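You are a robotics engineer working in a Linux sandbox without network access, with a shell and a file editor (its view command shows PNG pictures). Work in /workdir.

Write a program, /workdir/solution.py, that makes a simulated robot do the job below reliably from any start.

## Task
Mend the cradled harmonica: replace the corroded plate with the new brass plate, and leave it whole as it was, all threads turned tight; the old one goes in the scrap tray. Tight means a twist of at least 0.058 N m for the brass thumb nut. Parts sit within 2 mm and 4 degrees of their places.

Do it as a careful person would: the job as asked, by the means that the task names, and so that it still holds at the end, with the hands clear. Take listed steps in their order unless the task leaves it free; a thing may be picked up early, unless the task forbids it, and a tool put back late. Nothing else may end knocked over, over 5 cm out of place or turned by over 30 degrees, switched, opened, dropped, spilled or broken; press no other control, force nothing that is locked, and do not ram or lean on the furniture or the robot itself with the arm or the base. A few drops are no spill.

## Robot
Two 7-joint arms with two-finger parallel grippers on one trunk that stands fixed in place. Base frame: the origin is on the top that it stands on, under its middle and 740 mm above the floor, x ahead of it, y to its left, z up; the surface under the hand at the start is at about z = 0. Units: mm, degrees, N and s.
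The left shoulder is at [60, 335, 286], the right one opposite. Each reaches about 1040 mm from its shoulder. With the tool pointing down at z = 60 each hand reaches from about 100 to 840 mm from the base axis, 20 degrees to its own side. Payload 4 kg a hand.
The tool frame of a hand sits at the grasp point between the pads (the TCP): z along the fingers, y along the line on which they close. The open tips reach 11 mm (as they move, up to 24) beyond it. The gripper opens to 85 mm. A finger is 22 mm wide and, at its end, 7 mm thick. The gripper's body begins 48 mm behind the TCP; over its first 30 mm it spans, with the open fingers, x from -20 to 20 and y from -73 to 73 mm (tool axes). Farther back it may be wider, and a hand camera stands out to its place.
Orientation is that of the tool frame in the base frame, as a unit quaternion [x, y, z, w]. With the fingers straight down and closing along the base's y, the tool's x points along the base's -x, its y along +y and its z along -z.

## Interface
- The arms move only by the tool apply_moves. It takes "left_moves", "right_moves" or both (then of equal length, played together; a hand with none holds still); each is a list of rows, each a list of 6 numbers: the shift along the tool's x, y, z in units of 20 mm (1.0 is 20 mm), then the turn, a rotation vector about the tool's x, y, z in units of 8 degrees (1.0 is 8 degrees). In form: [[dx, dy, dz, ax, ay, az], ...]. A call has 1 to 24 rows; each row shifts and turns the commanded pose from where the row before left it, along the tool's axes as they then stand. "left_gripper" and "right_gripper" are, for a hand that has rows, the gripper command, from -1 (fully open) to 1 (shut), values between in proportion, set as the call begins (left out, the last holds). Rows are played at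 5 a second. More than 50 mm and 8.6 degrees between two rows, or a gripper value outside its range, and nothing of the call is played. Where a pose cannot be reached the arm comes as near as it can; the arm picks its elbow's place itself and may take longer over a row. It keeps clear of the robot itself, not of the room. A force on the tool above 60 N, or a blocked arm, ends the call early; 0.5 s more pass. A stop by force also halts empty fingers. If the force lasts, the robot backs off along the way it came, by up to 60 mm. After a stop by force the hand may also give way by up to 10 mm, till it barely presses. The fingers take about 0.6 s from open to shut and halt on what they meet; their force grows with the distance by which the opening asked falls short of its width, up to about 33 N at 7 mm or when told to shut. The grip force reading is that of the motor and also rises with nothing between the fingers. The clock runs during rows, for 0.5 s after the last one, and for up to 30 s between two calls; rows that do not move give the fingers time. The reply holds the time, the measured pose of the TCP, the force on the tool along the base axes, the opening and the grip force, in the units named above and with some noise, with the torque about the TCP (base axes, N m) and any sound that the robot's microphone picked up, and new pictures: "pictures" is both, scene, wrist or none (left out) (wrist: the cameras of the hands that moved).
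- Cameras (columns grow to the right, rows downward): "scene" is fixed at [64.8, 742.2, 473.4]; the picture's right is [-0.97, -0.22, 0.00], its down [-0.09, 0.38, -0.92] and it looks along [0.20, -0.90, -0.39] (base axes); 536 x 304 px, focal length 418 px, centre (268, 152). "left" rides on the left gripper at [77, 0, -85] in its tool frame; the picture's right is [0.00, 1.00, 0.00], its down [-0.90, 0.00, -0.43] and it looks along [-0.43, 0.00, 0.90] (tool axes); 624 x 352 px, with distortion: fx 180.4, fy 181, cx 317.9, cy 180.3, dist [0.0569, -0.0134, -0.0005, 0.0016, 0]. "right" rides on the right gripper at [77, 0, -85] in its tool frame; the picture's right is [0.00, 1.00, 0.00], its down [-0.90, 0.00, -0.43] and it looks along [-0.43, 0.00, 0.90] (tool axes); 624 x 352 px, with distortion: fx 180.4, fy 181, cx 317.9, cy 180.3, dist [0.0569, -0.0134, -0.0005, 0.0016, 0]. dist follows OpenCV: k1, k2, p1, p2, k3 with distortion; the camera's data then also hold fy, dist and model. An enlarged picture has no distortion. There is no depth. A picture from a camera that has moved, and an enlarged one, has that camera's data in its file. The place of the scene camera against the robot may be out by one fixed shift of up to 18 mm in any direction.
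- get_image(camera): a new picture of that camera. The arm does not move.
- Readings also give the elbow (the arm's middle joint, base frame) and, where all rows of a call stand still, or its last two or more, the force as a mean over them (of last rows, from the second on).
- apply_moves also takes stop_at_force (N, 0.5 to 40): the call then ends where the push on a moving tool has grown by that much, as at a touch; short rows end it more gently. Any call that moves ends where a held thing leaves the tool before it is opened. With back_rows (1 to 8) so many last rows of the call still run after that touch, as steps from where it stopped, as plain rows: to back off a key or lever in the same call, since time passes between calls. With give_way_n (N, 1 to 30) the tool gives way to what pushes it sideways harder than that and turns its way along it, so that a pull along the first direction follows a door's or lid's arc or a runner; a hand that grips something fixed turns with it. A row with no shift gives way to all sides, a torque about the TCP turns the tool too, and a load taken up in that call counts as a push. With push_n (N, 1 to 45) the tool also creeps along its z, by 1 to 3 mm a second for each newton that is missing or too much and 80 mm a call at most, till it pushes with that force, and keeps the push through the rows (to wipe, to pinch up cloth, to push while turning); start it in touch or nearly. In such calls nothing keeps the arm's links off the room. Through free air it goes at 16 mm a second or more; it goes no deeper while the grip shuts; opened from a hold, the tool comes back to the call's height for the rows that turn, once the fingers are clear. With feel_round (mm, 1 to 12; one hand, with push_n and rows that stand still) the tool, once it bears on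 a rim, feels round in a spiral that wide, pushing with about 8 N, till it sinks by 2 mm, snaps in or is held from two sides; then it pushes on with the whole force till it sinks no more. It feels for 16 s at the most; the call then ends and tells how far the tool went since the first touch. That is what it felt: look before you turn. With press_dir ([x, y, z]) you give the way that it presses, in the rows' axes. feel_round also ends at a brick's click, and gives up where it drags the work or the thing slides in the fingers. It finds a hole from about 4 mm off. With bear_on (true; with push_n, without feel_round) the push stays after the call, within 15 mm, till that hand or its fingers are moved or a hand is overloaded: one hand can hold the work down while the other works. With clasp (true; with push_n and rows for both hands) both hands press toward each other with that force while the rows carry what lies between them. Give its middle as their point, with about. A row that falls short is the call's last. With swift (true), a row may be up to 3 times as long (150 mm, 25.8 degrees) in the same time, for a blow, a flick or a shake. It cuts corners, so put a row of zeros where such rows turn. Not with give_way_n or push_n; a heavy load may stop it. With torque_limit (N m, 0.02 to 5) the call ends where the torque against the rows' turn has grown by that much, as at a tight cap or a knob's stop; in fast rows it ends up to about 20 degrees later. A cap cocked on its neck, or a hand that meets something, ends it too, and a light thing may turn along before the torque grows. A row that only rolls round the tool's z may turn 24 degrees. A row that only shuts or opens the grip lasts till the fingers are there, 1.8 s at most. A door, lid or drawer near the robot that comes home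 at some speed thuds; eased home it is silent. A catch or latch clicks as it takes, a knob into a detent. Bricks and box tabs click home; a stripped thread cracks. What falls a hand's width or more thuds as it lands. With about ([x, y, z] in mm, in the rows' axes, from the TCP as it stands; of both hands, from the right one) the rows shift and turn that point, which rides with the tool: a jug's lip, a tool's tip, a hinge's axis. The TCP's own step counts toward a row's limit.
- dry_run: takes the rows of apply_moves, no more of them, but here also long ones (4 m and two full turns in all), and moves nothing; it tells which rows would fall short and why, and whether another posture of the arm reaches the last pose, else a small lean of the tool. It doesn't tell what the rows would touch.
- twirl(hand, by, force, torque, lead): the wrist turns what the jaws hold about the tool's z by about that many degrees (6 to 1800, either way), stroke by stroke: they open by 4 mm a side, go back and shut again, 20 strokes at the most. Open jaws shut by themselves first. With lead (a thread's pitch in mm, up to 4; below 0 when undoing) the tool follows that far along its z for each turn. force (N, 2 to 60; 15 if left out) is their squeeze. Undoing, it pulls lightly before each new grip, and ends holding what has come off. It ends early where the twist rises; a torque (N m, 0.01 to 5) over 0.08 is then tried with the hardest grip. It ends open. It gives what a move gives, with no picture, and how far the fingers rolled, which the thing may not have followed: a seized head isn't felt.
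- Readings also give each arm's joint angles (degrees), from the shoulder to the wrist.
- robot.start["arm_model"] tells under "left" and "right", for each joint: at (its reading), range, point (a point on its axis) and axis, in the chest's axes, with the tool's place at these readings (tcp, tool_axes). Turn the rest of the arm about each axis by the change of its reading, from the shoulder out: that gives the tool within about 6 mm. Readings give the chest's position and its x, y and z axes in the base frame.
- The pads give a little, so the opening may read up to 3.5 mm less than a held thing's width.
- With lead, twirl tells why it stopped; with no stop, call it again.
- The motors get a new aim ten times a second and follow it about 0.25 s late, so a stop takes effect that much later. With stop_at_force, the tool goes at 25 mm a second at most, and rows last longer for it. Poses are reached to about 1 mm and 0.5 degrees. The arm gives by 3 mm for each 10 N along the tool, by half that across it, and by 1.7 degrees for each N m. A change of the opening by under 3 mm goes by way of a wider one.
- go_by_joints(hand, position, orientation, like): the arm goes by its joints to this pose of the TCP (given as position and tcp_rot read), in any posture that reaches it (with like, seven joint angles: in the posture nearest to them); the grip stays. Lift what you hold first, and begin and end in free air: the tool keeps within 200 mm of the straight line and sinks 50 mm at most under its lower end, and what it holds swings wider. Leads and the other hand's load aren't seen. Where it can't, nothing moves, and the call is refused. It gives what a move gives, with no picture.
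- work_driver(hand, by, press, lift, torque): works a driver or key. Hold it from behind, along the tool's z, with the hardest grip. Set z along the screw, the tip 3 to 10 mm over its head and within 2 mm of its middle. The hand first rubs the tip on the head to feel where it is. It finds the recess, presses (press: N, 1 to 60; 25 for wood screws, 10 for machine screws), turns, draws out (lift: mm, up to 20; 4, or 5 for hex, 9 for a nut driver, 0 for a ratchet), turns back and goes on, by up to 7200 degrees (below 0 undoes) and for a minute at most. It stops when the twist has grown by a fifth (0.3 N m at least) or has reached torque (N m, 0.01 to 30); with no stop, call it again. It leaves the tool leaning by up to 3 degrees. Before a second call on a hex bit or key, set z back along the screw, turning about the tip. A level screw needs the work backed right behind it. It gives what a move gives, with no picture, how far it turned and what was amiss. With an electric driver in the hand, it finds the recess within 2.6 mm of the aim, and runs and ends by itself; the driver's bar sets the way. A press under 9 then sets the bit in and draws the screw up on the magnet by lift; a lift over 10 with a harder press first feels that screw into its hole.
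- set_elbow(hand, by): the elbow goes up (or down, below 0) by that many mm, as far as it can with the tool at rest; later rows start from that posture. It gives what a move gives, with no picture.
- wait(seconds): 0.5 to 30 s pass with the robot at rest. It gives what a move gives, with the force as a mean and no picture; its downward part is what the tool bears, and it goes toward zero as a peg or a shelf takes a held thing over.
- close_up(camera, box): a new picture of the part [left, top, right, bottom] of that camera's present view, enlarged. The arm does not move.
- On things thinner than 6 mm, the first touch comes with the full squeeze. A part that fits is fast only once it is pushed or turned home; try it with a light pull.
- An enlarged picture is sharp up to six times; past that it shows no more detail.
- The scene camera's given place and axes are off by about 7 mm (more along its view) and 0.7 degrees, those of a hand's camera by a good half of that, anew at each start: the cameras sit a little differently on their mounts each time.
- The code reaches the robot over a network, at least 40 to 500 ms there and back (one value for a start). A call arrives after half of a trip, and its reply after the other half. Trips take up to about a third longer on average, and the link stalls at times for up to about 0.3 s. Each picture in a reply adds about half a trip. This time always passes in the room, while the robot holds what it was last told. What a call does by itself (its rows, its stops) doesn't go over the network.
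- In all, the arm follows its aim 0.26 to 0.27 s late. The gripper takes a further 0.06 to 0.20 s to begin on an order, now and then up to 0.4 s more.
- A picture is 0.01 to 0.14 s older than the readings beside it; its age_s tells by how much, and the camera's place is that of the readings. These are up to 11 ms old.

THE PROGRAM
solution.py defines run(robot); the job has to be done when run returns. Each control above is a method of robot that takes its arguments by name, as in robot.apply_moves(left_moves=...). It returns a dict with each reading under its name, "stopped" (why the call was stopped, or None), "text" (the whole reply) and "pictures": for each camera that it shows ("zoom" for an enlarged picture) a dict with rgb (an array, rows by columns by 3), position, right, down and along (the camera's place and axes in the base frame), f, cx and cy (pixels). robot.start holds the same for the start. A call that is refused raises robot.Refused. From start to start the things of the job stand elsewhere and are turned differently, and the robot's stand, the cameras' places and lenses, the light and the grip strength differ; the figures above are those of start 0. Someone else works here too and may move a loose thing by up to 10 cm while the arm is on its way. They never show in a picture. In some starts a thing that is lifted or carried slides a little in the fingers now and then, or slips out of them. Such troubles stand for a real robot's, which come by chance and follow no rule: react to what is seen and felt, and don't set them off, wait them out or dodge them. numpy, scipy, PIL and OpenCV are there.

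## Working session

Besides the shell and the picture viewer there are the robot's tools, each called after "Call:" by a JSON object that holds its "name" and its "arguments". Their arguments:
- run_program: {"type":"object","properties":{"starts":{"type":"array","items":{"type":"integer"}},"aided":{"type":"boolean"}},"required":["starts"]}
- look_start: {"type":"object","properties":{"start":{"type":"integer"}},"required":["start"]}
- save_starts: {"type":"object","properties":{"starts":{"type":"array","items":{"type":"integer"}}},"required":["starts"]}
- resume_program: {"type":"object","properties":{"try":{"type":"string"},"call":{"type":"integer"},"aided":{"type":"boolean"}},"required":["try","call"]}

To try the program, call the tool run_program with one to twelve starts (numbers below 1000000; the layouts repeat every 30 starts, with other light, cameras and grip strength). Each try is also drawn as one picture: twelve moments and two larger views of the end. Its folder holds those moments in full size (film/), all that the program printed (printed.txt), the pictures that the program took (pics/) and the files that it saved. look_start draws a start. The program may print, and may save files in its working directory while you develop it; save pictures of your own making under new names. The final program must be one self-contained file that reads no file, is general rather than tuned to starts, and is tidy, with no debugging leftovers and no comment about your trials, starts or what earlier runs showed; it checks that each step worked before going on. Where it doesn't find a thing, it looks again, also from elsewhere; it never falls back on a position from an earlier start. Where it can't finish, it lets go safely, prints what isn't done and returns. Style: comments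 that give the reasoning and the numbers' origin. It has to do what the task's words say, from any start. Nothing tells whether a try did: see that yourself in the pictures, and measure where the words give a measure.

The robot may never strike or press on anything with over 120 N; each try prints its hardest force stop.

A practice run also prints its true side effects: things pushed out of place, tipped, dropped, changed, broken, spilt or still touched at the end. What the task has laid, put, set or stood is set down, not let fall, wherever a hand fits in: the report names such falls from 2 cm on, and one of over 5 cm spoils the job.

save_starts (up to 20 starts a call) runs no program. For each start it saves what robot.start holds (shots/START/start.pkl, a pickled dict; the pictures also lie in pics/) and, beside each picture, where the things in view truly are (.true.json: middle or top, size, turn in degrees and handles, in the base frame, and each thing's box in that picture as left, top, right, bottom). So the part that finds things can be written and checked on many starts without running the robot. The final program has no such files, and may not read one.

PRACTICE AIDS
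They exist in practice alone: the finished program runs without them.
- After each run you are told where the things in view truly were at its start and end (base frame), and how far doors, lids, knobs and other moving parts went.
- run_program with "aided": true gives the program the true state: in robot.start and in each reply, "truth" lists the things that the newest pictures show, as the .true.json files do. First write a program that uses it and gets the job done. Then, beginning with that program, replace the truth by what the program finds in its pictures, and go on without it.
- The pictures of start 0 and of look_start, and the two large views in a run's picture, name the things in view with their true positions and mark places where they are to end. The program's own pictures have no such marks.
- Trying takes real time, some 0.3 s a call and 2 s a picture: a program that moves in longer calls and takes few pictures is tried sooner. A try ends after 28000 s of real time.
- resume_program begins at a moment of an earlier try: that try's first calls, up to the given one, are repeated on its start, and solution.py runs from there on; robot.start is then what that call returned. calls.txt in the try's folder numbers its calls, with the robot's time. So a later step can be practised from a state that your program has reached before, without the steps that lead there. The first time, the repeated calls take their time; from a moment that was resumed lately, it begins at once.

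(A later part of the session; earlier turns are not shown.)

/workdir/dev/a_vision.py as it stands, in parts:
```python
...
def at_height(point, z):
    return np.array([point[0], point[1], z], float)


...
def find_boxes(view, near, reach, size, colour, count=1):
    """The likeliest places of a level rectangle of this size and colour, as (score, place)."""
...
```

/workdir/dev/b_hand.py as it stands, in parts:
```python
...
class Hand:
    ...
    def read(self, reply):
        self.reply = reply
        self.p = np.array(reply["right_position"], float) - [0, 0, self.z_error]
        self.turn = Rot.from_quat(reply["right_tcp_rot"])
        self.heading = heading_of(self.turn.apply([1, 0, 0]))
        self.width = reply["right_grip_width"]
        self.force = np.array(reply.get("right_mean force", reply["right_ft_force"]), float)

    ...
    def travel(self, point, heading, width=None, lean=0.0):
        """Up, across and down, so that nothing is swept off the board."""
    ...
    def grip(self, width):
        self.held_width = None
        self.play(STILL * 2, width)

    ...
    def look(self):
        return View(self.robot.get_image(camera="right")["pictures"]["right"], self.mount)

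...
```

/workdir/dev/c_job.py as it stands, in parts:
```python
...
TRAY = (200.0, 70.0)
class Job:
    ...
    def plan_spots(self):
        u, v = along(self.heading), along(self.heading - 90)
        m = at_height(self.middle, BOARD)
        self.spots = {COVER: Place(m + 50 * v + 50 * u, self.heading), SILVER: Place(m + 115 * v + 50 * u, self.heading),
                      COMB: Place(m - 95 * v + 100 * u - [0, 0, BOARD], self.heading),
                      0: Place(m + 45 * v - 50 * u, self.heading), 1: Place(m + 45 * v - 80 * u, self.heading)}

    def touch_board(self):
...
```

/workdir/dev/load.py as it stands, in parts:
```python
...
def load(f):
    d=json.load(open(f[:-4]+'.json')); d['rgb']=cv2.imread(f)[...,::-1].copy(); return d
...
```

```bash
cd /workdir && cat dev/b_hand.py dev/z_dbg.py build.sh
```

```text
# ---------------------------------------------------------------- moving

SHOULDER = np.array([60.0, -335.0, 286.0])
WRIST = 309.5
CAMERA = np.array([77.0, 0.0, -85.0])
STILL = [[0.0] * 6]


def facing(heading, lean=0.0):
    """The tool pointing down; a lean swings the fingers toward the heading."""
    return Rot.from_euler("ZY", [heading + 180, 180 + lean], degrees=True)


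def tip_reach(width):
    """How far the fingertips stand beyond the TCP at this opening."""
    return float(np.interp(width, [14, 30, 40, 60, 85], [24.4, 23.4, 22.4, 18.6, 10.9]))


def in_reach(point, turn):
    """The elbow's range keeps the wrist 243 to 735 mm from the shoulder."""
    return 248 < np.linalg.norm(point - turn.apply([0, 0, WRIST]) - SHOULDER) < 726


class Hand:
    """The right hand. Rows are relative to the commanded pose, so that pose is tracked as the aim."""

    def __init__(self, robot):
        self.robot = robot
        self.z_error = 0.0
        self.mount = np.zeros(6)
        self.held_width = None
        self.lens = robot.start["pictures"]["right"]
        self.read(robot.start)
        self.aim, self.aim_turn = self.p, self.turn

    def read(self, reply):
        self.reply = reply
        self.p = np.array(reply["right_position"], float) - [0, 0, self.z_error]
        self.turn = Rot.from_quat(reply["right_tcp_rot"])
        self.heading = heading_of(self.turn.apply([1, 0, 0]))
        self.width = reply["right_grip_width"]
        self.force = np.array(reply.get("right_mean force", reply["right_ft_force"]), float)

    def play(self, rows, width=None, **how):
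        """Plays rows; returns why they were cut short, or None."""
        if width is not None:
            how["right_gripper"] = float(np.clip(1 - 2 * width / 85, -1, 1))
        for first in range(0, len(rows), 24):
            self.read(self.robot.apply_moves(right_moves=np.array(rows[first:first + 24], float).tolist(), **how))
            stop = self.reply["stopped"] or ("out of reach" if "out of reach" in self.reply["text"] else None)
            trace(self, rows, width, how)  #dbg
            # After a stop, and in calls that push, the robot aims anew from where the tool is.
            if stop or "push_n" in how:
                self.aim, self.aim_turn = self.p, self.turn
            if self.held_width and (self.width < self.held_width - 3 or "left the tool" in (stop or "")):
                self.held_width = None
                raise Slipped()
            if stop:
                return stop
        return None

    def move(self, point, turn=None, step=25.0, width=None, still=0):
        """A straight move through free air."""
        point, turn = np.array(point, float), self.aim_turn if turn is None else turn
        shift, swing = point - self.aim, (self.aim_turn.inv() * turn).as_rotvec()
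        n = int(np.ceil(max(np.linalg.norm(shift) / step, np.degrees(np.linalg.norm(swing)) / 8, 1)))
        rows = [np.r_[(self.aim_turn * Rot.from_rotvec(swing * i / n)).inv().apply(shift) / (20 * n),
                      np.degrees(swing) / (8 * n)] for i in range(n)]
        self.aim, self.aim_turn = point, turn
        stop = self.play(rows + STILL * still, width)
        if stop:
            raise Trouble(f"a move was stopped: {stop}")
        # Each reading is the aim plus scatter, so a share of it keeps the tracked aim from drifting.
        self.aim = point + 0.3 * (self.p - point)
        self.aim_turn = turn * Rot.from_rotvec(0.3 * (turn.inv() * self.turn).as_rotvec())

    def settle(self, point, turn, across=0.5, high=0.7, askew=0.4):
        """Every move lands with about 0.5 mm of scatter, so it is repeated till it lands close enough."""
        for attempt in range(40):
            slack = 1 + max(0, attempt - 15) * 0.05
            if (apart(self.p, point) < across * slack and abs(self.p[2] - point[2]) < high * slack
                    and np.degrees((turn.inv() * self.turn).magnitude()) < askew * slack):
                log("settled after", attempt, self.p - point)  #dbg
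                return
            self.move(point, turn, step=4)
        raise Trouble("the hand doesn't come to rest where it should")

    def roll(self, angle, width=None, **how):
        """Turns about the tool's z, clockwise from above; with a width, the fingers go there first."""
        n = int(np.ceil(abs(angle) / 24))
        self.aim_turn = self.aim_turn * Rot.from_euler("z", angle, degrees=True)
        return self.play(STILL * (width is not None) + [[0, 0, 0, 0, 0, angle / (8 * n)]] * n, width, **how)

    def travel(self, point, heading, width=None, lean=0.0):
        """Up, across and down, so that nothing is swept off the board."""
        z = max(self.p[2], point[2])
        if z > self.p[2] + 3:
            self.move(at_height(self.p, z), step=15)
        if abs(self.heading - heading) > 100:
            self.roll(self.heading - heading)
        self.move(at_height(point, z), facing(heading, lean), width=width, still=1)
        if z > point[2] + 1:
            self.move(point, step=15, still=1)

    def creep(self, force, farthest):
        """Sinks till the tool bears on something; unlike rows, this has next to no sideways scatter."""
        while self.p[2] > farthest:
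            before = self.p[2]
            rows = int(np.clip((before - farthest) / (0.45 * force), 4, 12))
            self.play(STILL * rows, push_n=force)
            if before - self.p[2] < 0.25 and self.force[2] > 0.4 * force:
                return True
        return False

    def draw_up(self, z):
        """Creeps upward like that; a pull of 3 N at the most moves nothing that is caught."""
        while self.p[2] < z:
            before = self.p[2]
            self.play(STILL * int(np.clip((z - before) / 1.1, 3, 12)), push_n=3, press_dir=[0, 0, -1])
            if self.p[2] < before + 0.3:
                return False
        return True

    def grip(self, width):
        self.held_width = None
        self.play(STILL * 2, width)

    def twist(self, samples):
        """The mean torque against a clockwise turn."""
        readings = []
        for _ in range(samples):
            self.read(self.robot.wait(seconds=0.5))
            readings.append(self.reply["right_torque"][2])
        return float(np.mean(readings))

    def look(self):
        return View(self.robot.get_image(camera="right")["pictures"]["right"], self.mount)

    def look_at(self, point, half=0.0):
        """A close-up of the place, at least so many mm to each side; 104 px of the view is six times."""
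        axes = self.turn.apply([[0, 1, 0], [-0.903, 0, -0.43], [-0.43, 0, 0.903]])
        wide = View({**self.lens, "position": self.p + self.turn.apply(CAMERA),
                     "right": axes[0], "down": axes[1], "along": axes[2]}, self.mount)
        corners = wide.pixels(point + np.array([[-1, -1, 0], [-1, 1, 0], [1, -1, 0], [1, 1, 0]]) * half)
        middle = wide.pixels(point)
        low, high = np.minimum(corners.min(0), middle - [52, 36]), np.maximum(corners.max(0), middle + [52, 36])
        box = [int(v) for v in (*np.clip(low, 0, [600, 330]), *np.clip(high, 20, [624, 352]))]
        return View(self.robot.close_up(camera="right", box=box)["pictures"]["zoom"], self.mount)


np.set_printoptions(precision=2, suppress=True, linewidth=200)
_LOG = open('log.txt', 'w', buffering=1)
_S = {'truth': {}, 'n': 0, 'pic': 0, 'last': {}}
def log(*a):
    print(*[round(float(x), 3) if isinstance(x, (float, np.floating)) else x for x in a], file=_LOG)
def trace(h, rows, width, how):
    l = h.reply
    ex = [x[:160] for x in l['text'].split('\n') if x and not x.startswith(('left_', 'right_', 'clock', 'chest', 'left joints', 'right joints'))]
    log('  #%d t%.0f n%d' % (_S['n'], l['clock'], len(rows)), {k[:6]: (round(v, 2) if isinstance(v, float) else v) for k, v in how.items()} or '', 'p', h.p.round(1), 'h%.1f' % h.heading, 'F', h.force.round(1), 'T', l['right_torque'], 'w', h.width, 'g', l['right_grasp_force'], ex or '')
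def _short(x):
    w = x['name'].split()
    return '%s %s y%d t%d z%s' % (w[0][:4] + w[-1][:1], [int(v) for v in x['centre']], x['yaw'], x['tilt'], [int(v) for v in x['foot_top_z']])
class Logged:
    def __init__(s, r): s.r = r; s.start = r.start; s.Refused = r.Refused
    def __getattr__(s, k):
        f = getattr(s.r, k)
        def g(**a):
            rep = f(**a); _S['n'] += 1
            if rep.get('truth'): _S['truth'] = rep['truth']
            if k in ('get_image', 'close_up'): log('  #%d %s' % (_S['n'], k), a.get('box', ''))
            return rep
        return g
def state(job):
    now = sorted(_short(x) for x in _S['truth'] if 'centre' in x and any(n in x['name'] for n in ('plate', 'comb', 'cover', 'nut', 'board', 'scrap tray')))
    log('TRUE', ' | '.join(x for x in now if x not in _S['last']))
    _S['last'] = set(now)
#!/bin/bash
cd /workdir
if [ "$1" = final ]; then cat dev/a_vision.py dev/b_hand.py dev/c_job.py | grep -v '#dbg$' > solution.py
else cat dev/a_vision.py dev/b_hand.py dev/c_job.py dev/z_dbg.py $1 > solution.py; fi
python3 -m py_compile solution.py && echo built
```

```bash
cd /workdir && cat dev/c_job.py
```

```text
# ---------------------------------------------------------------- the job

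HOVER = 90.0
NUT_TIPS = 48.2
SWING = 157.5
TRAY = (200.0, 70.0)


class Job:
    def __init__(self, robot):
        self.robot = robot
        self.hand = Hand(robot)
        self.studs = None
        self.places = {}
        self.spots = {}
        self.tray = None

    @property
    def middle(self):
        return self.studs.mean(0)

    @property
    def heading(self):
        return heading_of(self.studs[0] - self.studs[1])

    def clear_left_arm(self):
        start = self.robot.start
        here, to_tool = np.array(start["left_position"]), Rot.from_quat(start["left_tcp_rot"]).inv()
        up = np.array([0, 0, max(340 - here[2], 1)])
        across = at_height([290, 570] - here[:2], 0)
        rows = []
        for shift in (up, across):
            n = int(np.linalg.norm(shift) / 40) + 1
            rows += [[*map(float, to_tool.apply(shift) / (20 * n)), 0.0, 0.0, 0.0]] * n
        self.robot.apply_moves(left_moves=rows)

    def survey(self):
        hand = self.hand
        hand.travel([*hand.p[:2], max(hand.p[2], 310)], hand.heading)
        hand.travel([290, 30, 260], 180)
        view = hand.look()
        area = np.array([260.0, 30.0, 0.0])
        (_, harmonica), = find_boxes(view, at_height(area, 42), 330, (166, 32), "metal")
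        (_, self.places[BRASS]), = find_boxes(view, at_height(area, RAIL + BRASS.top), 330, (LENGTH, BRASS.width), "brass")
        (_, self.tray), = find_boxes(view, at_height(area, 25), 330, TRAY, "red")
        hand.travel(at_height(harmonica.centre + [73, 0, 0], 150), 180)
        (_, harmonica), = find_boxes(hand.look(), at_height(harmonica.centre, 44), 25, (166, 32), "metal")
        self.studs = at_height(harmonica.centre, STUD_TIP) + np.outer([1, -1], along(harmonica.heading)) * HALF_SPAN

    def calibrate(self):
        hand = self.hand
        guess = at_height(self.studs[int(self.middle[1] > 70)], NUT_SEAT + NUT_HEIGHT)
        poses = [(180, (73, 0, 100)), (180, (73, 0, 40)), (180, (-10, 0, 45)), (90, (80, 55, 40)),
                 (90, (80, -55, 40)), (90, (-60, 0, 40)), (10, (30, 0, 40)), (90, (73, 0, 40))]
        sightings = []

        def misfit(x):
            errors = [x[:6] / [4, 4, 5, 0.4, 0.4, 0.4]]
            for view, pixel in sightings:
                view.remount(x[:6])
                miss = view.pixels(at_height(x[6:], guess[2])) - pixel
                errors.append(miss / view.lens * np.linalg.norm(view.eye - guess) / 0.1)
            return np.concatenate(errors)

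        for heading, offset in poses:
            hand.travel(guess - facing(heading).apply(offset), heading)
            view = hand.look_at(guess, 25)
            hole = find_ring(view, guess, NUT_RINGS, 18)
            if hole is None:
                continue
            sightings.append((view, view.pixels(hole)))
            fit = least_squares(misfit, np.r_[hand.mount, hole[:2]], loss="soft_l1", f_scale=3)
            hand.mount, guess = fit.x[:6], at_height(fit.x[6:], guess[2])
        log("mount", hand.mount, "nut", guess, "misfit", np.abs(fit.fun[6:]).max() * 0.1)  #dbg
        if len(sightings) < 6:
            raise Trouble("the nut can't be made out well enough to check the camera on it")

    def sight(self, guess, radii, reach, heading, z=HOVER, ahead=HALF_SPAN):
        """Brings the camera over a round feature and measures it."""
        self.hand.travel(at_height(guess - along(heading) * ahead, z), heading)
        return find_ring(self.hand.look_at(guess), guess, radii, reach)

    def measure_nuts(self):
        for end in (1, 0):
            hole = self.sight(at_height(self.studs[end], NUT_SEAT + NUT_HEIGHT), NUT_RINGS, 16, self.heading)
            if hole is None:
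                raise Trouble("a nut isn't to be seen")
            self.studs[end] = at_height(hole, STUD_TIP)
        log("studs", self.studs)  #dbg

    def measure_studs(self, z=HOVER, ahead=HALF_SPAN):
        for end in (1, 0):
            tip = self.sight(self.studs[end], STUD_RINGS, 5, self.heading, z, ahead)
            if tip is None:
                raise Trouble("a stud isn't to be seen")
            self.studs[end] = tip
        log("studs", self.studs, apart(*self.studs))  #dbg

    def plan_spots(self):
        u, v = along(self.heading), along(self.heading - 90)
        m = at_height(self.middle, BOARD)
        self.spots = {COVER: Place(m + 50 * v + 50 * u, self.heading), SILVER: Place(m + 115 * v + 50 * u, self.heading),
                      COMB: Place(m - 95 * v + 100 * u - [0, 0, BOARD], self.heading),
                      0: Place(m + 45 * v - 50 * u, self.heading), 1: Place(m + 45 * v - 80 * u, self.heading)}

    def touch_board(self):
        hand, spot = self.hand, self.spots[SILVER]
        z = BOARD + tip_reach(30)
        hand.travel(at_height(spot.centre, z + 5), spot.heading, 30)
        if not hand.creep(1.5, z - 3):
            raise Trouble("the board isn't at the height that it should be")
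        log("touch", hand.p[2] - z)  #dbg
        hand.z_error = hand.p[2] - z
        hand.read(hand.reply)
        hand.aim = hand.p
        hand.move(at_height(hand.p, HOVER), step=15)

    def set_down(self, spot, hold, width):
        """hold: the TCP's height over whatever hangs lowest."""
        hand = self.hand
        hand.travel(at_height(spot.centre, spot.centre[2] + hold + 5), spot.heading)
        hand.creep(1.5, spot.centre[2] + hold - 12)
        log("set down", hand.p[2] - spot.centre[2] - hold)  #dbg
        hand.grip(width + 9)
        hand.move(at_height(hand.p, HOVER), step=15)

    def unscrew(self, end):
        hand = self.hand
        point = at_height(self.studs[end], NUT_TIPS + tip_reach(14))
        hand.travel(at_height(point, HOVER), 90 - SWING, 22)
        for stroke in range(12):
            hand.settle(point, facing(90 - SWING), 0.7, 0.7, 1.5)
            hand.grip(9)
            hand.roll(-2 * SWING)
            if stroke >= 6:
                hand.held_width = hand.width
                rest = hand.p[2]
                hand.draw_up(rest + 2.5)
                hand.play(STILL * 5)
                if hand.force[2] > -0.6:
                    break
                hand.move(at_height(hand.p, rest))
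                hand.held_width = None
            hand.roll(2 * SWING, 21)
        else:
            raise Trouble("a nut doesn't come off")
        hold = rest - NUT_FREE
        hand.draw_up(CARRY + hold)
        self.set_down(self.spots[end], min(hold, 40), 14)
        self.places[end] = self.spots[end]

    def grasp(self, part, place):
        """Returns the TCP's height over the part's underside."""
        hand, floor = self.hand, place.centre[2]
        tips = floor + part.tips
        flat = floor < RAIL - 2 and part.tips < 0
        point = at_height(place.centre, (floor + 3 if flat else tips) + tip_reach(part.width))
        hand.travel(at_height(point, max(point[2] + 8, 0)), place.heading, part.width + 6)
        hand.settle(point, facing(place.heading), 0.7, 0.35, 0.5)
        if flat:
            hand.creep(1.0, point[2] - 6)
        hand.grip(part.width - 7)
        hand.play(STILL * 2)
        log("grasp", part.name, hand.width, hand.p[2] - tip_reach(part.width) - floor)  #dbg
        if abs(hand.width - part.width) > 2.5:
            raise Slipped()
        hand.held_width = hand.width
        return hand.p[2] - floor

    def lift_off(self, part):
        self.measure_studs()
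        hold = self.grasp(part, Place(at_height(self.middle, part.seat), self.heading))
        self.hand.draw_up(STUD_TIP + 1 + hold)
        self.hand.move(at_height(self.hand.p, CARRY + hold))
        state(self)  #dbg
        self.holes_in_hand(part, hold)  #dbg
        return max(hold, tip_reach(part.width))

    def holes_in_hand(self, part, hold):
        hand = self.hand
        guesses = [hand.p + hand.turn.apply([x, 0, hold - part.face]) for x in (HALF_SPAN, -HALF_SPAN)]
        holes = [find_ring(hand.look_at(guess), guess, [HOLE], 7) for guess in guesses]
        if holes[0] is None or holes[1] is None:
            raise Trouble(f"the holes of the {part.name} aren't to be seen")
        holes = hand.turn.inv().apply(np.array(holes) - hand.p)
        log("in hand", holes.ravel(), "span", apart(*holes))  #dbg
        return holes

    def fetch(self, part):
        hand, place = self.hand, self.places[part]
        floor = RAIL if part is BRASS else place.centre[2]
        hand.travel(at_height(place.centre, HOVER), place.heading, 50)
        guesses = at_height(place.centre, floor + part.face) + np.outer([1, -1], along(place.heading)) * HALF_SPAN
        holes = [find_ring(hand.look_at(guess), guess, [HOLE], 14) for guess in guesses]
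        if holes[0] is None or holes[1] is None:
            raise Trouble(f"the {part.name} isn't to be seen")
        heading = heading_of(holes[0] - holes[1])
        log("lying", apart(*holes))  #dbg
        hold = self.grasp(part, Place(at_height(holes[0] - along(heading) * HALF_SPAN, floor), heading))
        hand.move(hand.p + [0, 0, 4], step=2)
        hand.move(at_height(hand.p, CARRY + hold), step=10)
        state(self)  #dbg
        return hold

    def fit(self, part, hold):
        hand = self.hand
        for attempt in range(5):
            self.measure_studs(CARRY + hold, 94)
            near, far = self.holes_in_hand(part, hold)
            skew = np.degrees(np.arctan2(near[1] - far[1], 2 * HALF_SPAN))
            turn = facing(self.heading + skew)
            inside = near - (near - far) / np.linalg.norm(near - far) * HALF_SPAN
            point = at_height(self.middle - turn.apply(inside), STUD_TIP + 3 + hold)
            hand.move(at_height(point, hand.p[2]), turn, step=8)
            hand.settle(point, turn, 0.35, 1.0, 0.3)
            hand.creep(1.5, part.seat + hold - 3)
            log("fit", part.name, hand.p[2] - hold - part.seat, (hand.p - point)[:2])  #dbg
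            state(self)  #dbg
            if hand.p[2] - hold < part.seat + 1.3:
                hand.grip(part.width + 8)
                hand.move(at_height(hand.p, HOVER), step=15)
                state(self)  #dbg
                return
            hand.draw_up(CARRY + hold)
        raise Trouble(f"the {part.name} doesn't go over the studs")

    def fetch_nut(self, end):
        hand, place = self.hand, self.places[end]
        floor = place.centre[2]
        hole = self.sight(at_height(place.centre, floor + NUT_HEIGHT), NUT_RINGS, 14, place.heading)
        if hole is None:
            raise Trouble("a nut isn't to be seen")
        point = at_height(hole, floor + NUT_TIPS - NUT_FREE + tip_reach(14))
        hand.travel(point + [0, 0, 12], place.heading, 24)
        hand.settle(point, facing(place.heading), 0.5, 0.5, 0.5)
        hand.grip(8)
        hand.held_width = hand.width
        log("nut in hand", hand.turn.inv().apply(hole - hand.p), hand.width)  #dbg
        hold = hand.p[2] - floor
        hand.move(at_height(hand.p, CARRY + 3 + hold), step=10)
        return hold

    def start_nut(self, end, hold):
        hand = self.hand
        for attempt in range(5):
            self.studs[end] = self.sight(self.studs[end], STUD_RINGS, 5, self.heading, CARRY + 3 + hold)
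            guess = hand.p + hand.turn.apply([0, 0, hold - NUT_HEIGHT])
            hole = find_ring(hand.look_at(guess), guess, NUT_RINGS[:1], 6)
            inside = hand.turn.inv().apply(hole - hand.p)
            log("nut seen in hand", inside)  #dbg
            turn = facing(90 + SWING)
            point = at_height(self.studs[end] - turn.apply(inside), STUD_TIP + 2.5 + hold)
            hand.travel(at_height(point, hand.p[2]), 90 + SWING)
            hand.settle(point, turn, 0.3, 1.0, 0.5)
            hand.creep(1.5, NUT_FREE + hold - 3)
            log("nut foot", hand.p[2] - hold, (hand.p - point)[:2])  #dbg
            state(self)  #dbg
            if hand.p[2] - hold < NUT_FREE + 0.8:
                return
            hand.draw_up(CARRY + 3 + hold)
        raise Trouble("a nut doesn't go onto its stud")

    def screw_down(self, end):
        hand = self.hand
        point = at_height(self.studs[end], NUT_TIPS + tip_reach(14))
        stop = hand.roll(2 * SWING, push_n=2)
        hand.held_width = None
        for stroke in range(10):
            state(self)  #dbg
            if stop:
                break
            hand.roll(hand.heading - 90 - SWING, 21)
            hand.settle(point, facing(90 + SWING), 0.7, 0.7, 1.5)
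            hand.grip(9)
            stop = hand.roll(2 * SWING, torque_limit=0.06)
        log("twist", hand.twist(8))  #dbg
        hand.grip(21)
        state(self)  #dbg
        hand.roll(hand.heading - 180)
        hand.settle(point, facing(180), 0.7, 0.7, 1.5)
        hand.grip(9 if end else 0)
        for i in range(14):
            hand.roll(6)
            log("twist", hand.twist(5), hand.heading, hand.width)
            state(self)  #dbg
        hand.grip(24)
        hand.move(at_height(hand.p, HOVER))

    def mend(self):
        self.clear_left_arm()
        self.survey()
        self.calibrate()
        self.measure_nuts()
        self.plan_spots()
        self.touch_board()
        for end in (1, 0):
            self.unscrew(end)
            state(self)  #dbg
        for part in (COVER, SILVER, COMB):
            self.set_down(self.spots[part], self.lift_off(part), part.width)
            self.places[part] = self.spots[part]
        self.set_down(Place(at_height(self.tray.centre, 13), self.tray.heading), self.lift_off(OLD), OLD.width)
        for part in (BRASS, COMB, SILVER, COVER):
            self.fit(part, self.fetch(part))
        for end in (1, 0):
            self.start_nut(end, self.fetch_nut(end))
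            self.screw_down(end)


def run(robot):
    robot = Logged(robot)  #dbg
    Job(robot).mend()
```

```bash
cd /workdir && ./build.sh
```

```text
built
```

Call:
{"name": "run_program", "arguments": {"starts": [0,3], "aided": true}}

```text
start 0: the program crashed; ended at 452 s after 226 calls; force stops 1, the hardest at 87 N; side effects: none; picture: runs/020_start0/film.png
truly, at the start (base frame, mm): brass plate middle [212.0, -120.0, 18.0], turned -90.0 degrees; wooden comb middle [217.0, 95.0, 33.0], turned -90.0 degrees; silver plate middle [217.0, 95.0, 39.0], turned -90.0 degrees; top cover middle [217.0, 95.0, 43.0], turned -90.0 degrees; brass thumb nut middle [217.0, 168.0, 47.0], turned -90.0 degrees; brass thumb nut middle [217.0, 22.0, 47.0], turned -90.0 degrees; corroded plate middle [217.0, 95.0, 28.0], turned -90.0 degrees; harp scrap top [317.0, -115.0, 13.0], turned -90.0 degrees; scrap tray middle [317.0, -115.0, 19.0], turned -90.0 degrees; harmonica leaflet middle [505.0, 90.0, 133.0], turned -97.0 degrees; repair board middle [262.0, 95.0, 13.0], turned -90.0 degrees; blue plug middle [459.0, -278.0, 6.0], turned -90.0 degrees; blue patch lead middle [362.0, -301.0, 3.0]; trackball ball middle [214.0, -299.0, 31.0], turned 101.0 degrees; blue plug middle [459.0, -323.0, 6.0], turned -90.0 degrees; small white dish middle [214.0, -299.0, 10.0], turned -79.0 degrees
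truly, at the end (base frame, mm): brass plate middle [206.0, -63.0, 25.0], turned -88.0 degrees; wooden comb middle [121.0, 195.0, 5.0], turned -90.0 degrees; silver plate middle [330.0, 148.0, 10.0], turned -90.0 degrees; top cover middle [265.0, 148.0, 12.0], turned -90.0 degrees; brass thumb nut middle [259.0, 51.0, 15.0], turned 157.0 degrees; brass thumb nut middle [261.0, 19.0, 15.0], turned 157.0 degrees; corroded plate middle [203.0, -125.0, 93.0], turned -87.0 degrees; harp scrap top [205.0, -115.0, 107.0], turned -87.0 degrees; scrap tray middle [205.0, -121.0, 108.0], turned -87.0 degrees; trackball ball middle [214.0, -299.0, 31.0], turned 101.0 degrees; small white dish middle [214.0, -299.0, 10.0], turned -79.0 degrees; lower cover middle [216.0, 99.0, 34.0], turned -90.0 degrees; blue patch lead middle [362.0, -301.0, 3.0]; repair board middle [261.0, 100.0, 13.0], turned -90.0 degrees; blue plug middle [459.0, -278.0, 6.0], turned -90.0 degrees; blue plug middle [459.0, -323.0, 6.0], turned -90.0 degrees
Traceback (most recent call last):
  File "solution.py", line 687, in run
    Job(robot).mend()
    ~~~~~~~~~~~~~~~^^
  File "solution.py", line 679, in mend
    self.fit(part, self.fetch(part))
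                   ~~~~~~~~~~^^^^^^
  File "solution.py", line 574, in fetch
    hold = self.grasp(part, Place(at_height(holes[0] - along(heading) * HALF_SPAN, floor), heading))
  File "solution.py", line 533, in grasp
    hand.travel(at_height(point, max(point[2] + 8, 0)), place.heading, part.width + 6)
    ~~~~~~~~~~~^^^^^^^^^^^^^^^^^^^^^^^^^^^^^^^^^^^^^^^^^^^^^^^^^^^^^^^^^^^^^^^^^^^^^^^
  File "solution.py", line 326, in travel
    self.move(at_height(point, z), facing(heading, lean), width=width, still=1)
    ~~~~~~~~~^^^^^^^^^^^^^^^^^^^^^^^^^^^^^^^^^^^^^^^^^^^^^^^^^^^^^^^^^^^^^^^^^^
  File "solution.py", line 297, in move
    raise Trouble(f"a move was stopped: {stop}")
<run_path>.Trouble: a move was stopped: stopped in row 2 (right hand): the force on the tool passed its limit at 87 N (the readings are from after the stop); the commanded pose is now the measured one

start 3: the program crashed; ended at 437 s after 230 calls; force stops 0; side effects: none; picture: runs/020_start3/film.png
truly, at the start (base frame, mm): brass plate middle [212.0, -120.0, 18.0], turned -90.0 degrees; wooden comb middle [217.0, 95.0, 33.0], turned -90.0 degrees; silver plate middle [217.0, 95.0, 39.0], turned -90.0 degrees; top cover middle [217.0, 95.0, 43.0], turned -90.0 degrees; brass thumb nut middle [217.0, 22.0, 47.0], turned -90.0 degrees; corroded plate middle [217.0, 95.0, 28.0], turned -90.0 degrees; harp scrap top [317.0, -115.0, 13.0], turned -90.0 degrees; harmonica leaflet middle [514.0, 189.0, 133.0], turned -86.0 degrees; scrap tray middle [317.0, -115.0, 19.0], turned -90.0 degrees; red plug middle [459.0, 468.0, 6.0], turned -90.0 degrees; blue plug middle [459.0, -278.0, 6.0], turned -90.0 degrees; red plug middle [459.0, 514.0, 6.0], turned -90.0 degrees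; blue plug middle [459.0, -324.0, 6.0], turned -90.0 degrees; blue patch lead middle [362.0, -301.0, 3.0]; red patch lead middle [362.0, 492.0, 3.0]; trackball ball middle [209.0, -282.0, 31.0], turned 83.0 degrees
truly, at the end (base frame, mm): brass plate middle [212.0, -120.0, 18.0], turned -90.0 degrees; wooden comb middle [122.0, 195.0, 5.0], turned -90.0 degrees; silver plate middle [330.0, 144.0, 10.0], turned -90.0 degrees; top cover middle [267.0, 144.0, 12.0], turned -90.0 degrees; brass thumb nut middle [263.0, 43.0, 15.0], turned 156.0 degrees; brass thumb nut middle [265.0, 14.0, 16.0], turned 154.0 degrees; corroded plate middle [275.0, 19.0, 17.0], turned -99.0 degrees; harp scrap top [317.0, -115.0, 13.0], turned -90.0 degrees; lower cover middle [216.0, 95.0, 34.0], turned -90.0 degrees; repair board middle [262.0, 95.0, 13.0], turned -90.0 degrees; scrap tray middle [317.0, -115.0, 19.0], turned -90.0 degrees; trackball ball middle [209.0, -282.0, 31.0], turned 83.0 degrees; harmonica leaflet middle [514.0, 189.0, 133.0], turned -86.0 degrees; red t-shirt middle [347.0, 683.0, 48.0]; blue patch lead middle [362.0, -301.0, 3.0]; white tub middle [325.0, 675.0, 43.0], turned -90.0 degrees
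Traceback (most recent call last):
  File "solution.py", line 687, in run
    Job(robot).mend()
    ~~~~~~~~~~~~~~~^^
  File "solution.py", line 677, in mend
    self.set_down(Place(at_height(self.tray.centre, 13), self.tray.heading), self.lift_off(OLD), OLD.width)
    ~~~~~~~~~~~~~^^^^^^^^^^^^^^^^^^^^^^^^^^^^^^^^^^^^^^^^^^^^^^^^^^^^^^^^^^^^^^^^^^^^^^^^^^^^^^^^^^^^^^^^^^
  File "solution.py", line 496, in set_down
    hand.travel(at_height(spot.centre, spot.centre[2] + hold + 5), spot.heading)
    ~~~~~~~~~~~^^^^^^^^^^^^^^^^^^^^^^^^^^^^^^^^^^^^^^^^^^^^^^^^^^^^^^^^^^^^^^^^^
  File "solution.py", line 326, in travel
    self.move(at_height(point, z), facing(heading, lean), width=width, still=1)
    ~~~~~~~~~^^^^^^^^^^^^^^^^^^^^^^^^^^^^^^^^^^^^^^^^^^^^^^^^^^^^^^^^^^^^^^^^^^
  File "solution.py", line 295, in move
    stop = self.play(rows + STILL * still, width)
  File "solution.py", line 282, in play
    raise Slipped()
<run_path>.Slipped
```

```bash
cd /workdir && grep -v '^  #' runs/020_start0/log.txt | cut -c1-260; echo; tail -22 runs/020_start0/log.txt | cut -c1-260
```

```text
boxes metal [('0.91', array([212.,  96.,  42.]), np.float64(90.0))]
boxes brass [('0.56', array([ 207.8, -123. ,   18.8]), np.float64(91.0))]
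boxes red [('0.93', array([ 312.8, -119.4,   25. ]), np.float64(90.0))]
boxes metal [('0.90', array([212. ,  94.2,  44. ]), np.float64(90.0))]
ring (2.25, 6.6) score 0.98 off [0.13 0.43]
ring (2.25, 6.6) score 0.97 off [-0.54  0.  ]
ring (2.25, 6.6) score 0.95 off [3.94 0.04]
ring (2.25, 6.6) score 0.91 off [4.46 4.41]
ring (2.25, 6.6) score 0.92 off [-0.24  0.28]
ring (2.25, 6.6) score 0.99 off [0.38 0.11]
ring (2.25, 6.6) score 0.87 off [0.43 0.29]
ring (2.25, 6.6) score 0.95 off [-0.03 -0.01]
mount [0.01 2.24 7.86 0.41 0.13 0.05] nut [216.06  21.96  52.2 ] misfit 0.3
ring (2.25, 6.6) score 0.95 off [4.04 0.7 ]
ring (2.25, 6.6) score 0.95 off [4.04 0.9 ]
studs [[216.04 168.1   47.5 ]
 [216.04  21.9   47.5 ]]
touch 0.0
settled after 1 [-0.44 -0.3  -0.5 ]
settled after 0 [ 0.06 -0.1   0.4 ]
settled after 2 [ 0.36 -0.4   0.3 ]
settled after 0 [-0.14 -0.2   0.  ]
settled after 0 [ 0.26 -0.1   0.3 ]
settled after 0 [-0.14  0.4   0.  ]
settled after 2 [ 0.16 -0.6  -0.1 ]
set down -0.1
TRUE brasn [217, 168, 47] y-90 t0 z[41, 52] | brasn [262, 15, 15] y157 t0 z[9, 20] | brasp [212, -120, 18] y-90 t0 z[17, 19] | corrp [217, 95, 28] y-90 t0 z[27, 29] | lowec [217, 95, 34] y-90 t0 z[21, 48] | repab [262, 95, 13] y-90 t0 z[0, 25] | scrat [317, -1
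settled after 3 [-0.54 -0.3  -0.7 ]
settled after 3 [-0.14 -0.6  -0.3 ]
settled after 4 [ 0.26 -0.1  -0.2 ]
settled after 3 [ 0.36  0.3  -0.1 ]
settled after 0 [-0.14  0.    0.1 ]
settled after 0 [0.16 0.6  0.1 ]
settled after 3 [ 0.06 -0.2   0.3 ]
set down 0.3
TRUE brasn [260, 46, 15] y157 t0 z[9, 20] | corrp [217, 96, 28] y-90 t0 z[27, 29] | lowec [217, 96, 34] y-90 t0 z[21, 48] | silvp [217, 96, 39] y-90 t0 z[39, 40] | topc [217, 96, 43] y-90 t0 z[40, 46] | woodc [217, 96, 34] y-90 t0 z[29, 39]
ring (1.0, 2.0) score 0.82 off [0.58 0.64]
ring (1.0, 2.0) score 0.90 off [-0.7   0.49]
studs [[215.34 168.59  47.5 ]
 [216.62  22.54  47.5 ]] 146.059
settled after 4 [ 0.22  0.54 -0.03]
grasp top cover 28.1 0.275
TRUE topc [217, 96, 55] y-90 t0 z[52, 58]
ring [2.55] score 0.98 off [-1.08 -0.16]
ring [2.55] score 0.91 off [-1.27  0.14]
in hand [ 72.85  -1.08  22.8  -72.86  -1.27  22.79] span 145.708
set down 0.5
ring (1.0, 2.0) score 0.85 off [-0.65  0.18]
ring (1.0, 2.0) score 0.93 off [-0.03  0.18]
studs [[215.31 168.77  47.5 ]
 [215.97  22.72  47.5 ]] 146.05
settled after 7 [-0.04 -0.34 -0.3 ]
grasp silver plate 29.9 -1.4
TRUE corrp [216, 96, 28] y-90 t0 z[27, 29] | lowec [216, 96, 34] y-90 t0 z[21, 48] | silvp [216, 96, 53] y-90 t0 z[53, 54] | topc [265, 144, 12] y-90 t0 z[9, 15] | woodc [216, 96, 34] y-90 t0 z[29, 39]
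ring [2.55] score 0.99 off [-0.9 -0.2]
ring [2.55] score 0.93 off [-1.29 -0.36]
in hand [ 72.81  -0.9   20.2  -73.36  -1.29  20.2 ] span 146.165
set down 0.2
ring (1.0, 2.0) score 0.96 off [-0.39 -0.25]
ring (1.0, 2.0) score 0.96 off [-0.15 -0.17]
studs [[215.16 168.59  47.5 ]
 [215.58  22.47  47.5 ]] 146.121
settled after 6 [0.53 0.27 0.08]
grasp comb 28.1 2.475
TRUE silvp [331, 144, 10] y-90 t0 z[9, 11] | woodc [216, 95, 57] y-90 t0 z[52, 62]
ring [2.55] score 0.94 off [-0.61 -0.35]
ring [2.55] score 0.96 off [-0.75 -0.57]
in hand [ 72.65  -0.61  16.   -73.57  -0.75  16.  ] span 146.221
set down 0.1
ring (1.0, 2.0) score 0.97 off [0.04 0.14]
ring (1.0, 2.0) score 0.91 off [-0.05 -0.17]
studs [[215.11 168.42  47.5 ]
 [215.62  22.61  47.5 ]] 145.813
settled after 3 [ 0.23 -0.02 -0.1 ]
grasp corroded plate 30.0 -0.9
TRUE corrp [215, 95, 52] y-90 t0 z[52, 53] | lowec [216, 95, 34] y-90 t0 z[21, 48] | woodc [121, 195, 5] y-90 t0 z[0, 10]
ring [2.55] score 0.82 off [-0.85 -0.03]
ring [2.55] score 0.94 off [-1.14 -0.93]
in hand [ 72.98  -0.85  20.7  -73.93  -1.14  20.7 ] span 146.906
set down 0.1
ring [2.55] score 0.75 off [-6.46  2.29]
ring [2.55] score 0.86 off [-0.59 -2.13]
lying 150.635

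  #213 t432 n7 {'push_n': 3, 'press_': [0, 0, -1]} p [215.7  95.6  71.7] h90.2 F [-0.1 -0.1 -0.5] T [0.02, -0.01, -0.02] w 30.0 g 25.6 
  #214 t432 n1  p [215.5  95.1  73.6] h90.2 F [-0.1 -0.6 -0.5] T [0.04, 0.02, 0.01] w 30.0 g 25.7 
TRUE corrp [215, 95, 52] y-90 t0 z[52, 53] | lowec [216, 95, 34] y-90 t0 z[21, 48] | woodc [121, 195, 5] y-90 t0 z[0, 10]
  #215 close_up [265, 55, 369, 127]
ring [2.55] score 0.82 off [-0.85 -0.03]
  #216 close_up [265, 252, 369, 324]
ring [2.55] score 0.94 off [-1.14 -0.93]
in hand [ 72.98  -0.85  20.7  -73.93  -1.14  20.7 ] span 146.906
  #217 t436 n11  p [ 313.5 -118.9   73.3] h90.2 F [-0.5 -0.3 -1.1] T [-0.03, 0.02, 0.01] w 30.0 g 25.7 
  #218 t438 n4  p [ 313.  -118.9   41.2] h90.2 F [-0.2  0.7 -0.5] T [-0.01, -0.01, -0.01] w 30.0 g 25.3 
  #219 t441 n12 {'push_n': 1.5} p [ 312.8 -118.9   36.5] h90.3 F [0.  0.1 0.2] T [0.02, 0.01, 0.01] w 30.0 g 25.5 
  #220 t444 n12 {'push_n': 1.5} p [ 312.8 -119.    36.5] h90.3 F [-0.1 -0.3  1.4] T [0.01, 0.0, -0.01] w 30.0 g 25.9 
set down 0.1
  #221 t445 n2 {'right_': 0.08} p [ 313.  -118.9   36.2] h90.3 F [ 0.2 -0.4  2.4] T [0.04, 0.04, 0.01] w 38.5 g 0.1 
  #222 t447 n4  p [ 312.3 -118.1   89.8] h90.3 F [-0.2 -0.3 -0.8] T [0.0, -0.01, 0.0] w 38.5 g 0.1 
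  #223 t449 n6 {'right_': -0.18} p [ 208.  -122.1   88.7] h90.6 F [-0.8 -0.3 -0.6] T [-0.01, -0.02, 0.02] w 51.3 g 0.0 
  #224 close_up [264, 57, 368, 129]
ring [2.55] score 0.75 off [-6.46  2.29]
  #225 close_up [265, 208, 369, 280]
ring [2.55] score 0.86 off [-0.59 -2.13]
lying 150.635
  #226 t452 n2 {'right_': 0.15} p [ 206.  -132.9  112.3] h92.3 F [  1.4 -11.5   9.3] T [0.29, -0.13, -0.31] w 34.8 g 0.1 ['stops so far: 1, the hardest at 87 N', 'stopped in row 2 (right hand): the force on the tool passed its limit at 87 N (the readings are f
```

View /workdir/runs/020_start0/film.png

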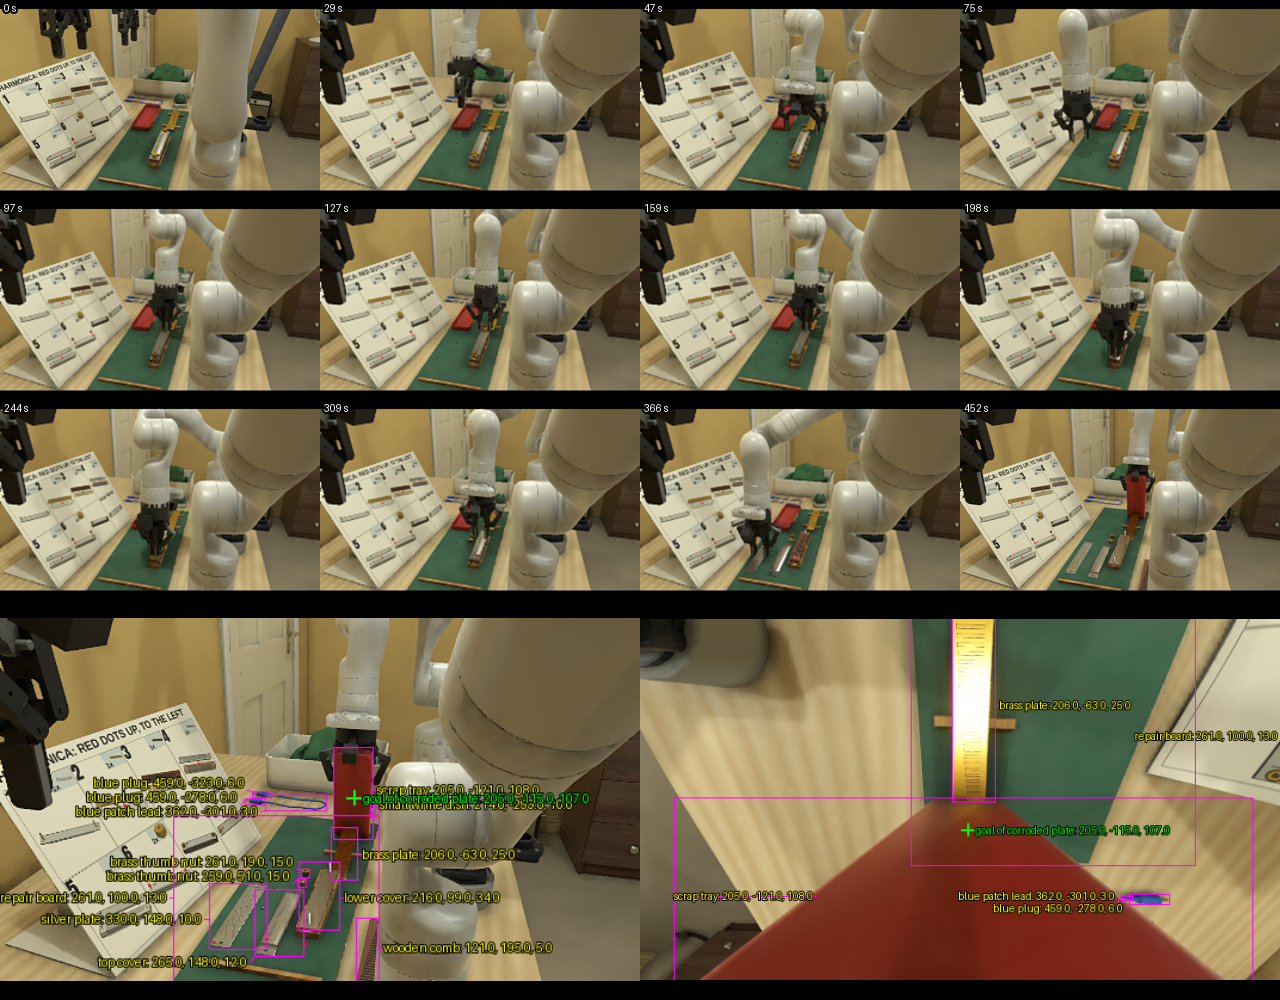

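```bash
cd /workdir && ls runs/020_start0 runs/020_start0/film; ls runs/020_start0/pics | tail -6; grep -v '^  #' runs/020_start3/log.txt | grep -v '^settled\|^ring\|^boxes' | cut -c1-260; echo; tail -12 runs/020_start3/log.txt | cut -c1-330
```

```text
runs/020_start0:
calls.txt
film
film.png
log.txt
pics
printed.txt
solution.py

runs/020_start0/film:
00_0s.png
01_29s.png
02_47s.png
03_75s.png
04_97s.png
05_127s.png
06_159s.png
07_198s.png
08_244s.png
09_309s.png
10_366s.png
11_452s.png
254_zoom.json
254_zoom.png
262_zoom.json
262_zoom.png
263_zoom.json
263_zoom.png
mount [ -0.94   2.99 -13.14   0.18  -0.15  -0.69] nut [216.32  21.82  52.2 ] misfit 0.196
studs [[216.19 167.76  47.5 ]
 [216.28  21.95  47.5 ]]
touch 0.2
set down 0.0
TRUE brasn [217, 168, 47] y-90 t0 z[41, 52] | brasn [261, 14, 15] y157 t0 z[9, 20] | brasp [212, -120, 18] y-90 t0 z[17, 19] | corrp [217, 95, 28] y-90 t0 z[27, 29] | lowec [217, 95, 34] y-90 t0 z[21, 48] | repab [262, 95, 13] y-90 t0 z[0, 25] | scrat [317, -1
set down 0.4
TRUE brasn [261, 44, 15] y157 t0 z[9, 20] | corrp [217, 96, 28] y-90 t0 z[27, 29] | lowec [217, 96, 34] y-90 t0 z[21, 48] | silvp [217, 95, 39] y-90 t0 z[39, 40] | topc [216, 95, 43] y-90 t0 z[40, 46] | woodc [217, 96, 34] y-90 t0 z[29, 39]
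studs [[215.7  168.52  47.5 ]
 [216.5   22.36  47.5 ]] 146.162
grasp top cover 27.9 0.075
TRUE corrp [217, 95, 28] y-90 t0 z[27, 29] | lowec [217, 95, 34] y-90 t0 z[21, 48] | silvp [216, 95, 39] y-90 t0 z[39, 40] | topc [216, 95, 55] y-90 t2 z[51, 58] | woodc [217, 95, 34] y-90 t0 z[29, 39]
in hand [ 72.75  -0.5   22.6  -72.76  -1.08  22.6 ] span 145.512
set down 0.9
studs [[215.7  168.56  47.5 ]
 [216.14  22.23  47.5 ]] 146.333
grasp silver plate 30.2 -1.3
TRUE corrp [216, 95, 28] y-90 t0 z[27, 29] | lowec [216, 95, 34] y-90 t0 z[21, 48] | silvp [217, 94, 54] y-90 t0 z[53, 55] | topc [267, 144, 12] y-90 t0 z[9, 15] | woodc [216, 95, 34] y-90 t0 z[29, 39]
in hand [ 72.26  -0.71  20.3  -73.37  -1.02  20.3 ] span 145.626
set down -0.2
studs [[215.52 167.61  47.5 ]
 [215.82  21.51  47.5 ]] 146.102
grasp comb 28.0 2.675
TRUE silvp [330, 144, 10] y-90 t0 z[9, 11] | woodc [215, 94, 57] y-90 t0 z[52, 62]
in hand [ 73.3   -0.78  16.2  -73.07  -0.9   16.2 ] span 146.372
set down 0.2
studs [[215.64 167.38  47.5 ]
 [215.72  21.36  47.5 ]] 146.022
grasp corroded plate 29.9 -0.5
TRUE corrp [216, 95, 54] y-90 t0 z[53, 54] | woodc [122, 195, 5] y-90 t0 z[0, 10]
in hand [ 73.14  -0.55  21.1  -72.66  -0.82  21.1 ] span 145.799

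  #224 t428 n2  p [215.7  94.1  49.5] h90.0 F [-0.1 -0.2  0.2] T [0.0, -0.03, 0.01] w 29.9 g 24.6 
grasp corroded plate 29.9 -0.5
  #225 t431 n12 {'push_n': 3, 'press_': [0, 0, -1]} p [216.   94.1  62.4] h90.0 F [ 0.   0.1 -0.4] T [0.0, 0.03, -0.02] w 29.9 g 24.5 
  #226 t433 n8 {'push_n': 3, 'press_': [0, 0, -1]} p [215.2  94.2  72.4] h90.2 F [ 0.  -0.1 -0.6] T [0.0, 0.04, -0.04] w 29.9 g 24.6 
  #227 t434 n1  p [215.7  94.8  75.3] h90.2 F [-0.1  0.3 -0.5] T [-0.01, 0.01, 0.01] w 29.9 g 23.8 
TRUE corrp [216, 95, 54] y-90 t0 z[53, 54] | woodc [122, 195, 5] y-90 t0 z[0, 10]
  #228 close_up [268, 70, 372, 142]
ring [2.55] score 0.84 off [-0.55  0.14]
  #229 close_up [266, 236, 370, 308]
ring [2.55] score 0.92 off [-0.82  0.34]
in hand [ 73.14  -0.55  21.1  -72.66  -0.82  21.1 ] span 145.799
  #230 t437 n10  p [259.6   6.5  73.6] h90.0 F [-0.8 -0.4 -0.1] T [-0.02, -0.03, 0.01] w 22.8 g 0.1 ['stopped in row 6 (right hand): the held thing left the tool; the commanded pose is now the measured one']
```

```bash
cd /workdir && python3 - <<'E'
import json
d=json.load(open('start0/pics/000_right.true.json')) if __import__('os').path.exists('start0/pics/000_right.true.json') else None
import glob
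f=sorted(glob.glob('shots/0/pics/*.true.json'))
print(f)
for x in json.load(open(f[1])) if isinstance(json.load(open(f[1])),list) else json.load(open(f[1])).items():
    print(str(x)[:400])
E
```

```text
['shots/0/pics/000_left.true.json', 'shots/0/pics/000_right.true.json', 'shots/0/pics/000_scene.true.json']
('time_s', 0.0)
('things', [{'name': 'brass plate', 'centre': [212.0, -120.0, 18.0], 'size': [162.0, 30.0, 2.0], 'yaw': -90.0, 'tilt': 0, 'foot_top_z': [17.0, 19.0], 'box': [245, 25, 344, 49]}, {'name': 'wooden comb', 'centre': [217.0, 95.0, 33.0], 'size': [162.0, 28.0, 10.0], 'yaw': -90.0, 'tilt': 0, 'foot_top_z': [28.0, 38.0], 'box': [375, 24, 478, 50]}, {'name': 'silver plate', 'centre': [217.0, 95.0, 39.0], '
```

```bash
cd /workdir && python3 - <<'E'
s=open('dev/c_job.py').read()
s=s.replace("        hand.grip(width + 9)\n","        hand.grip(width + 4)\n")
s=s.replace("""        self.plan_spots()
        self.touch_board()
""","""        self.plan_spots()
        self.hand.travel(at_height(self.tray.centre + [60, 0, 0], 150), 180)
        (_, self.tray), = find_boxes(self.hand.look(), at_height(self.tray.centre, 29), 25, TRAY, "red")
        self.touch_board()
""")
open('dev/c_job.py','w').write(s)
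E
./build.sh
```

```text
built
```

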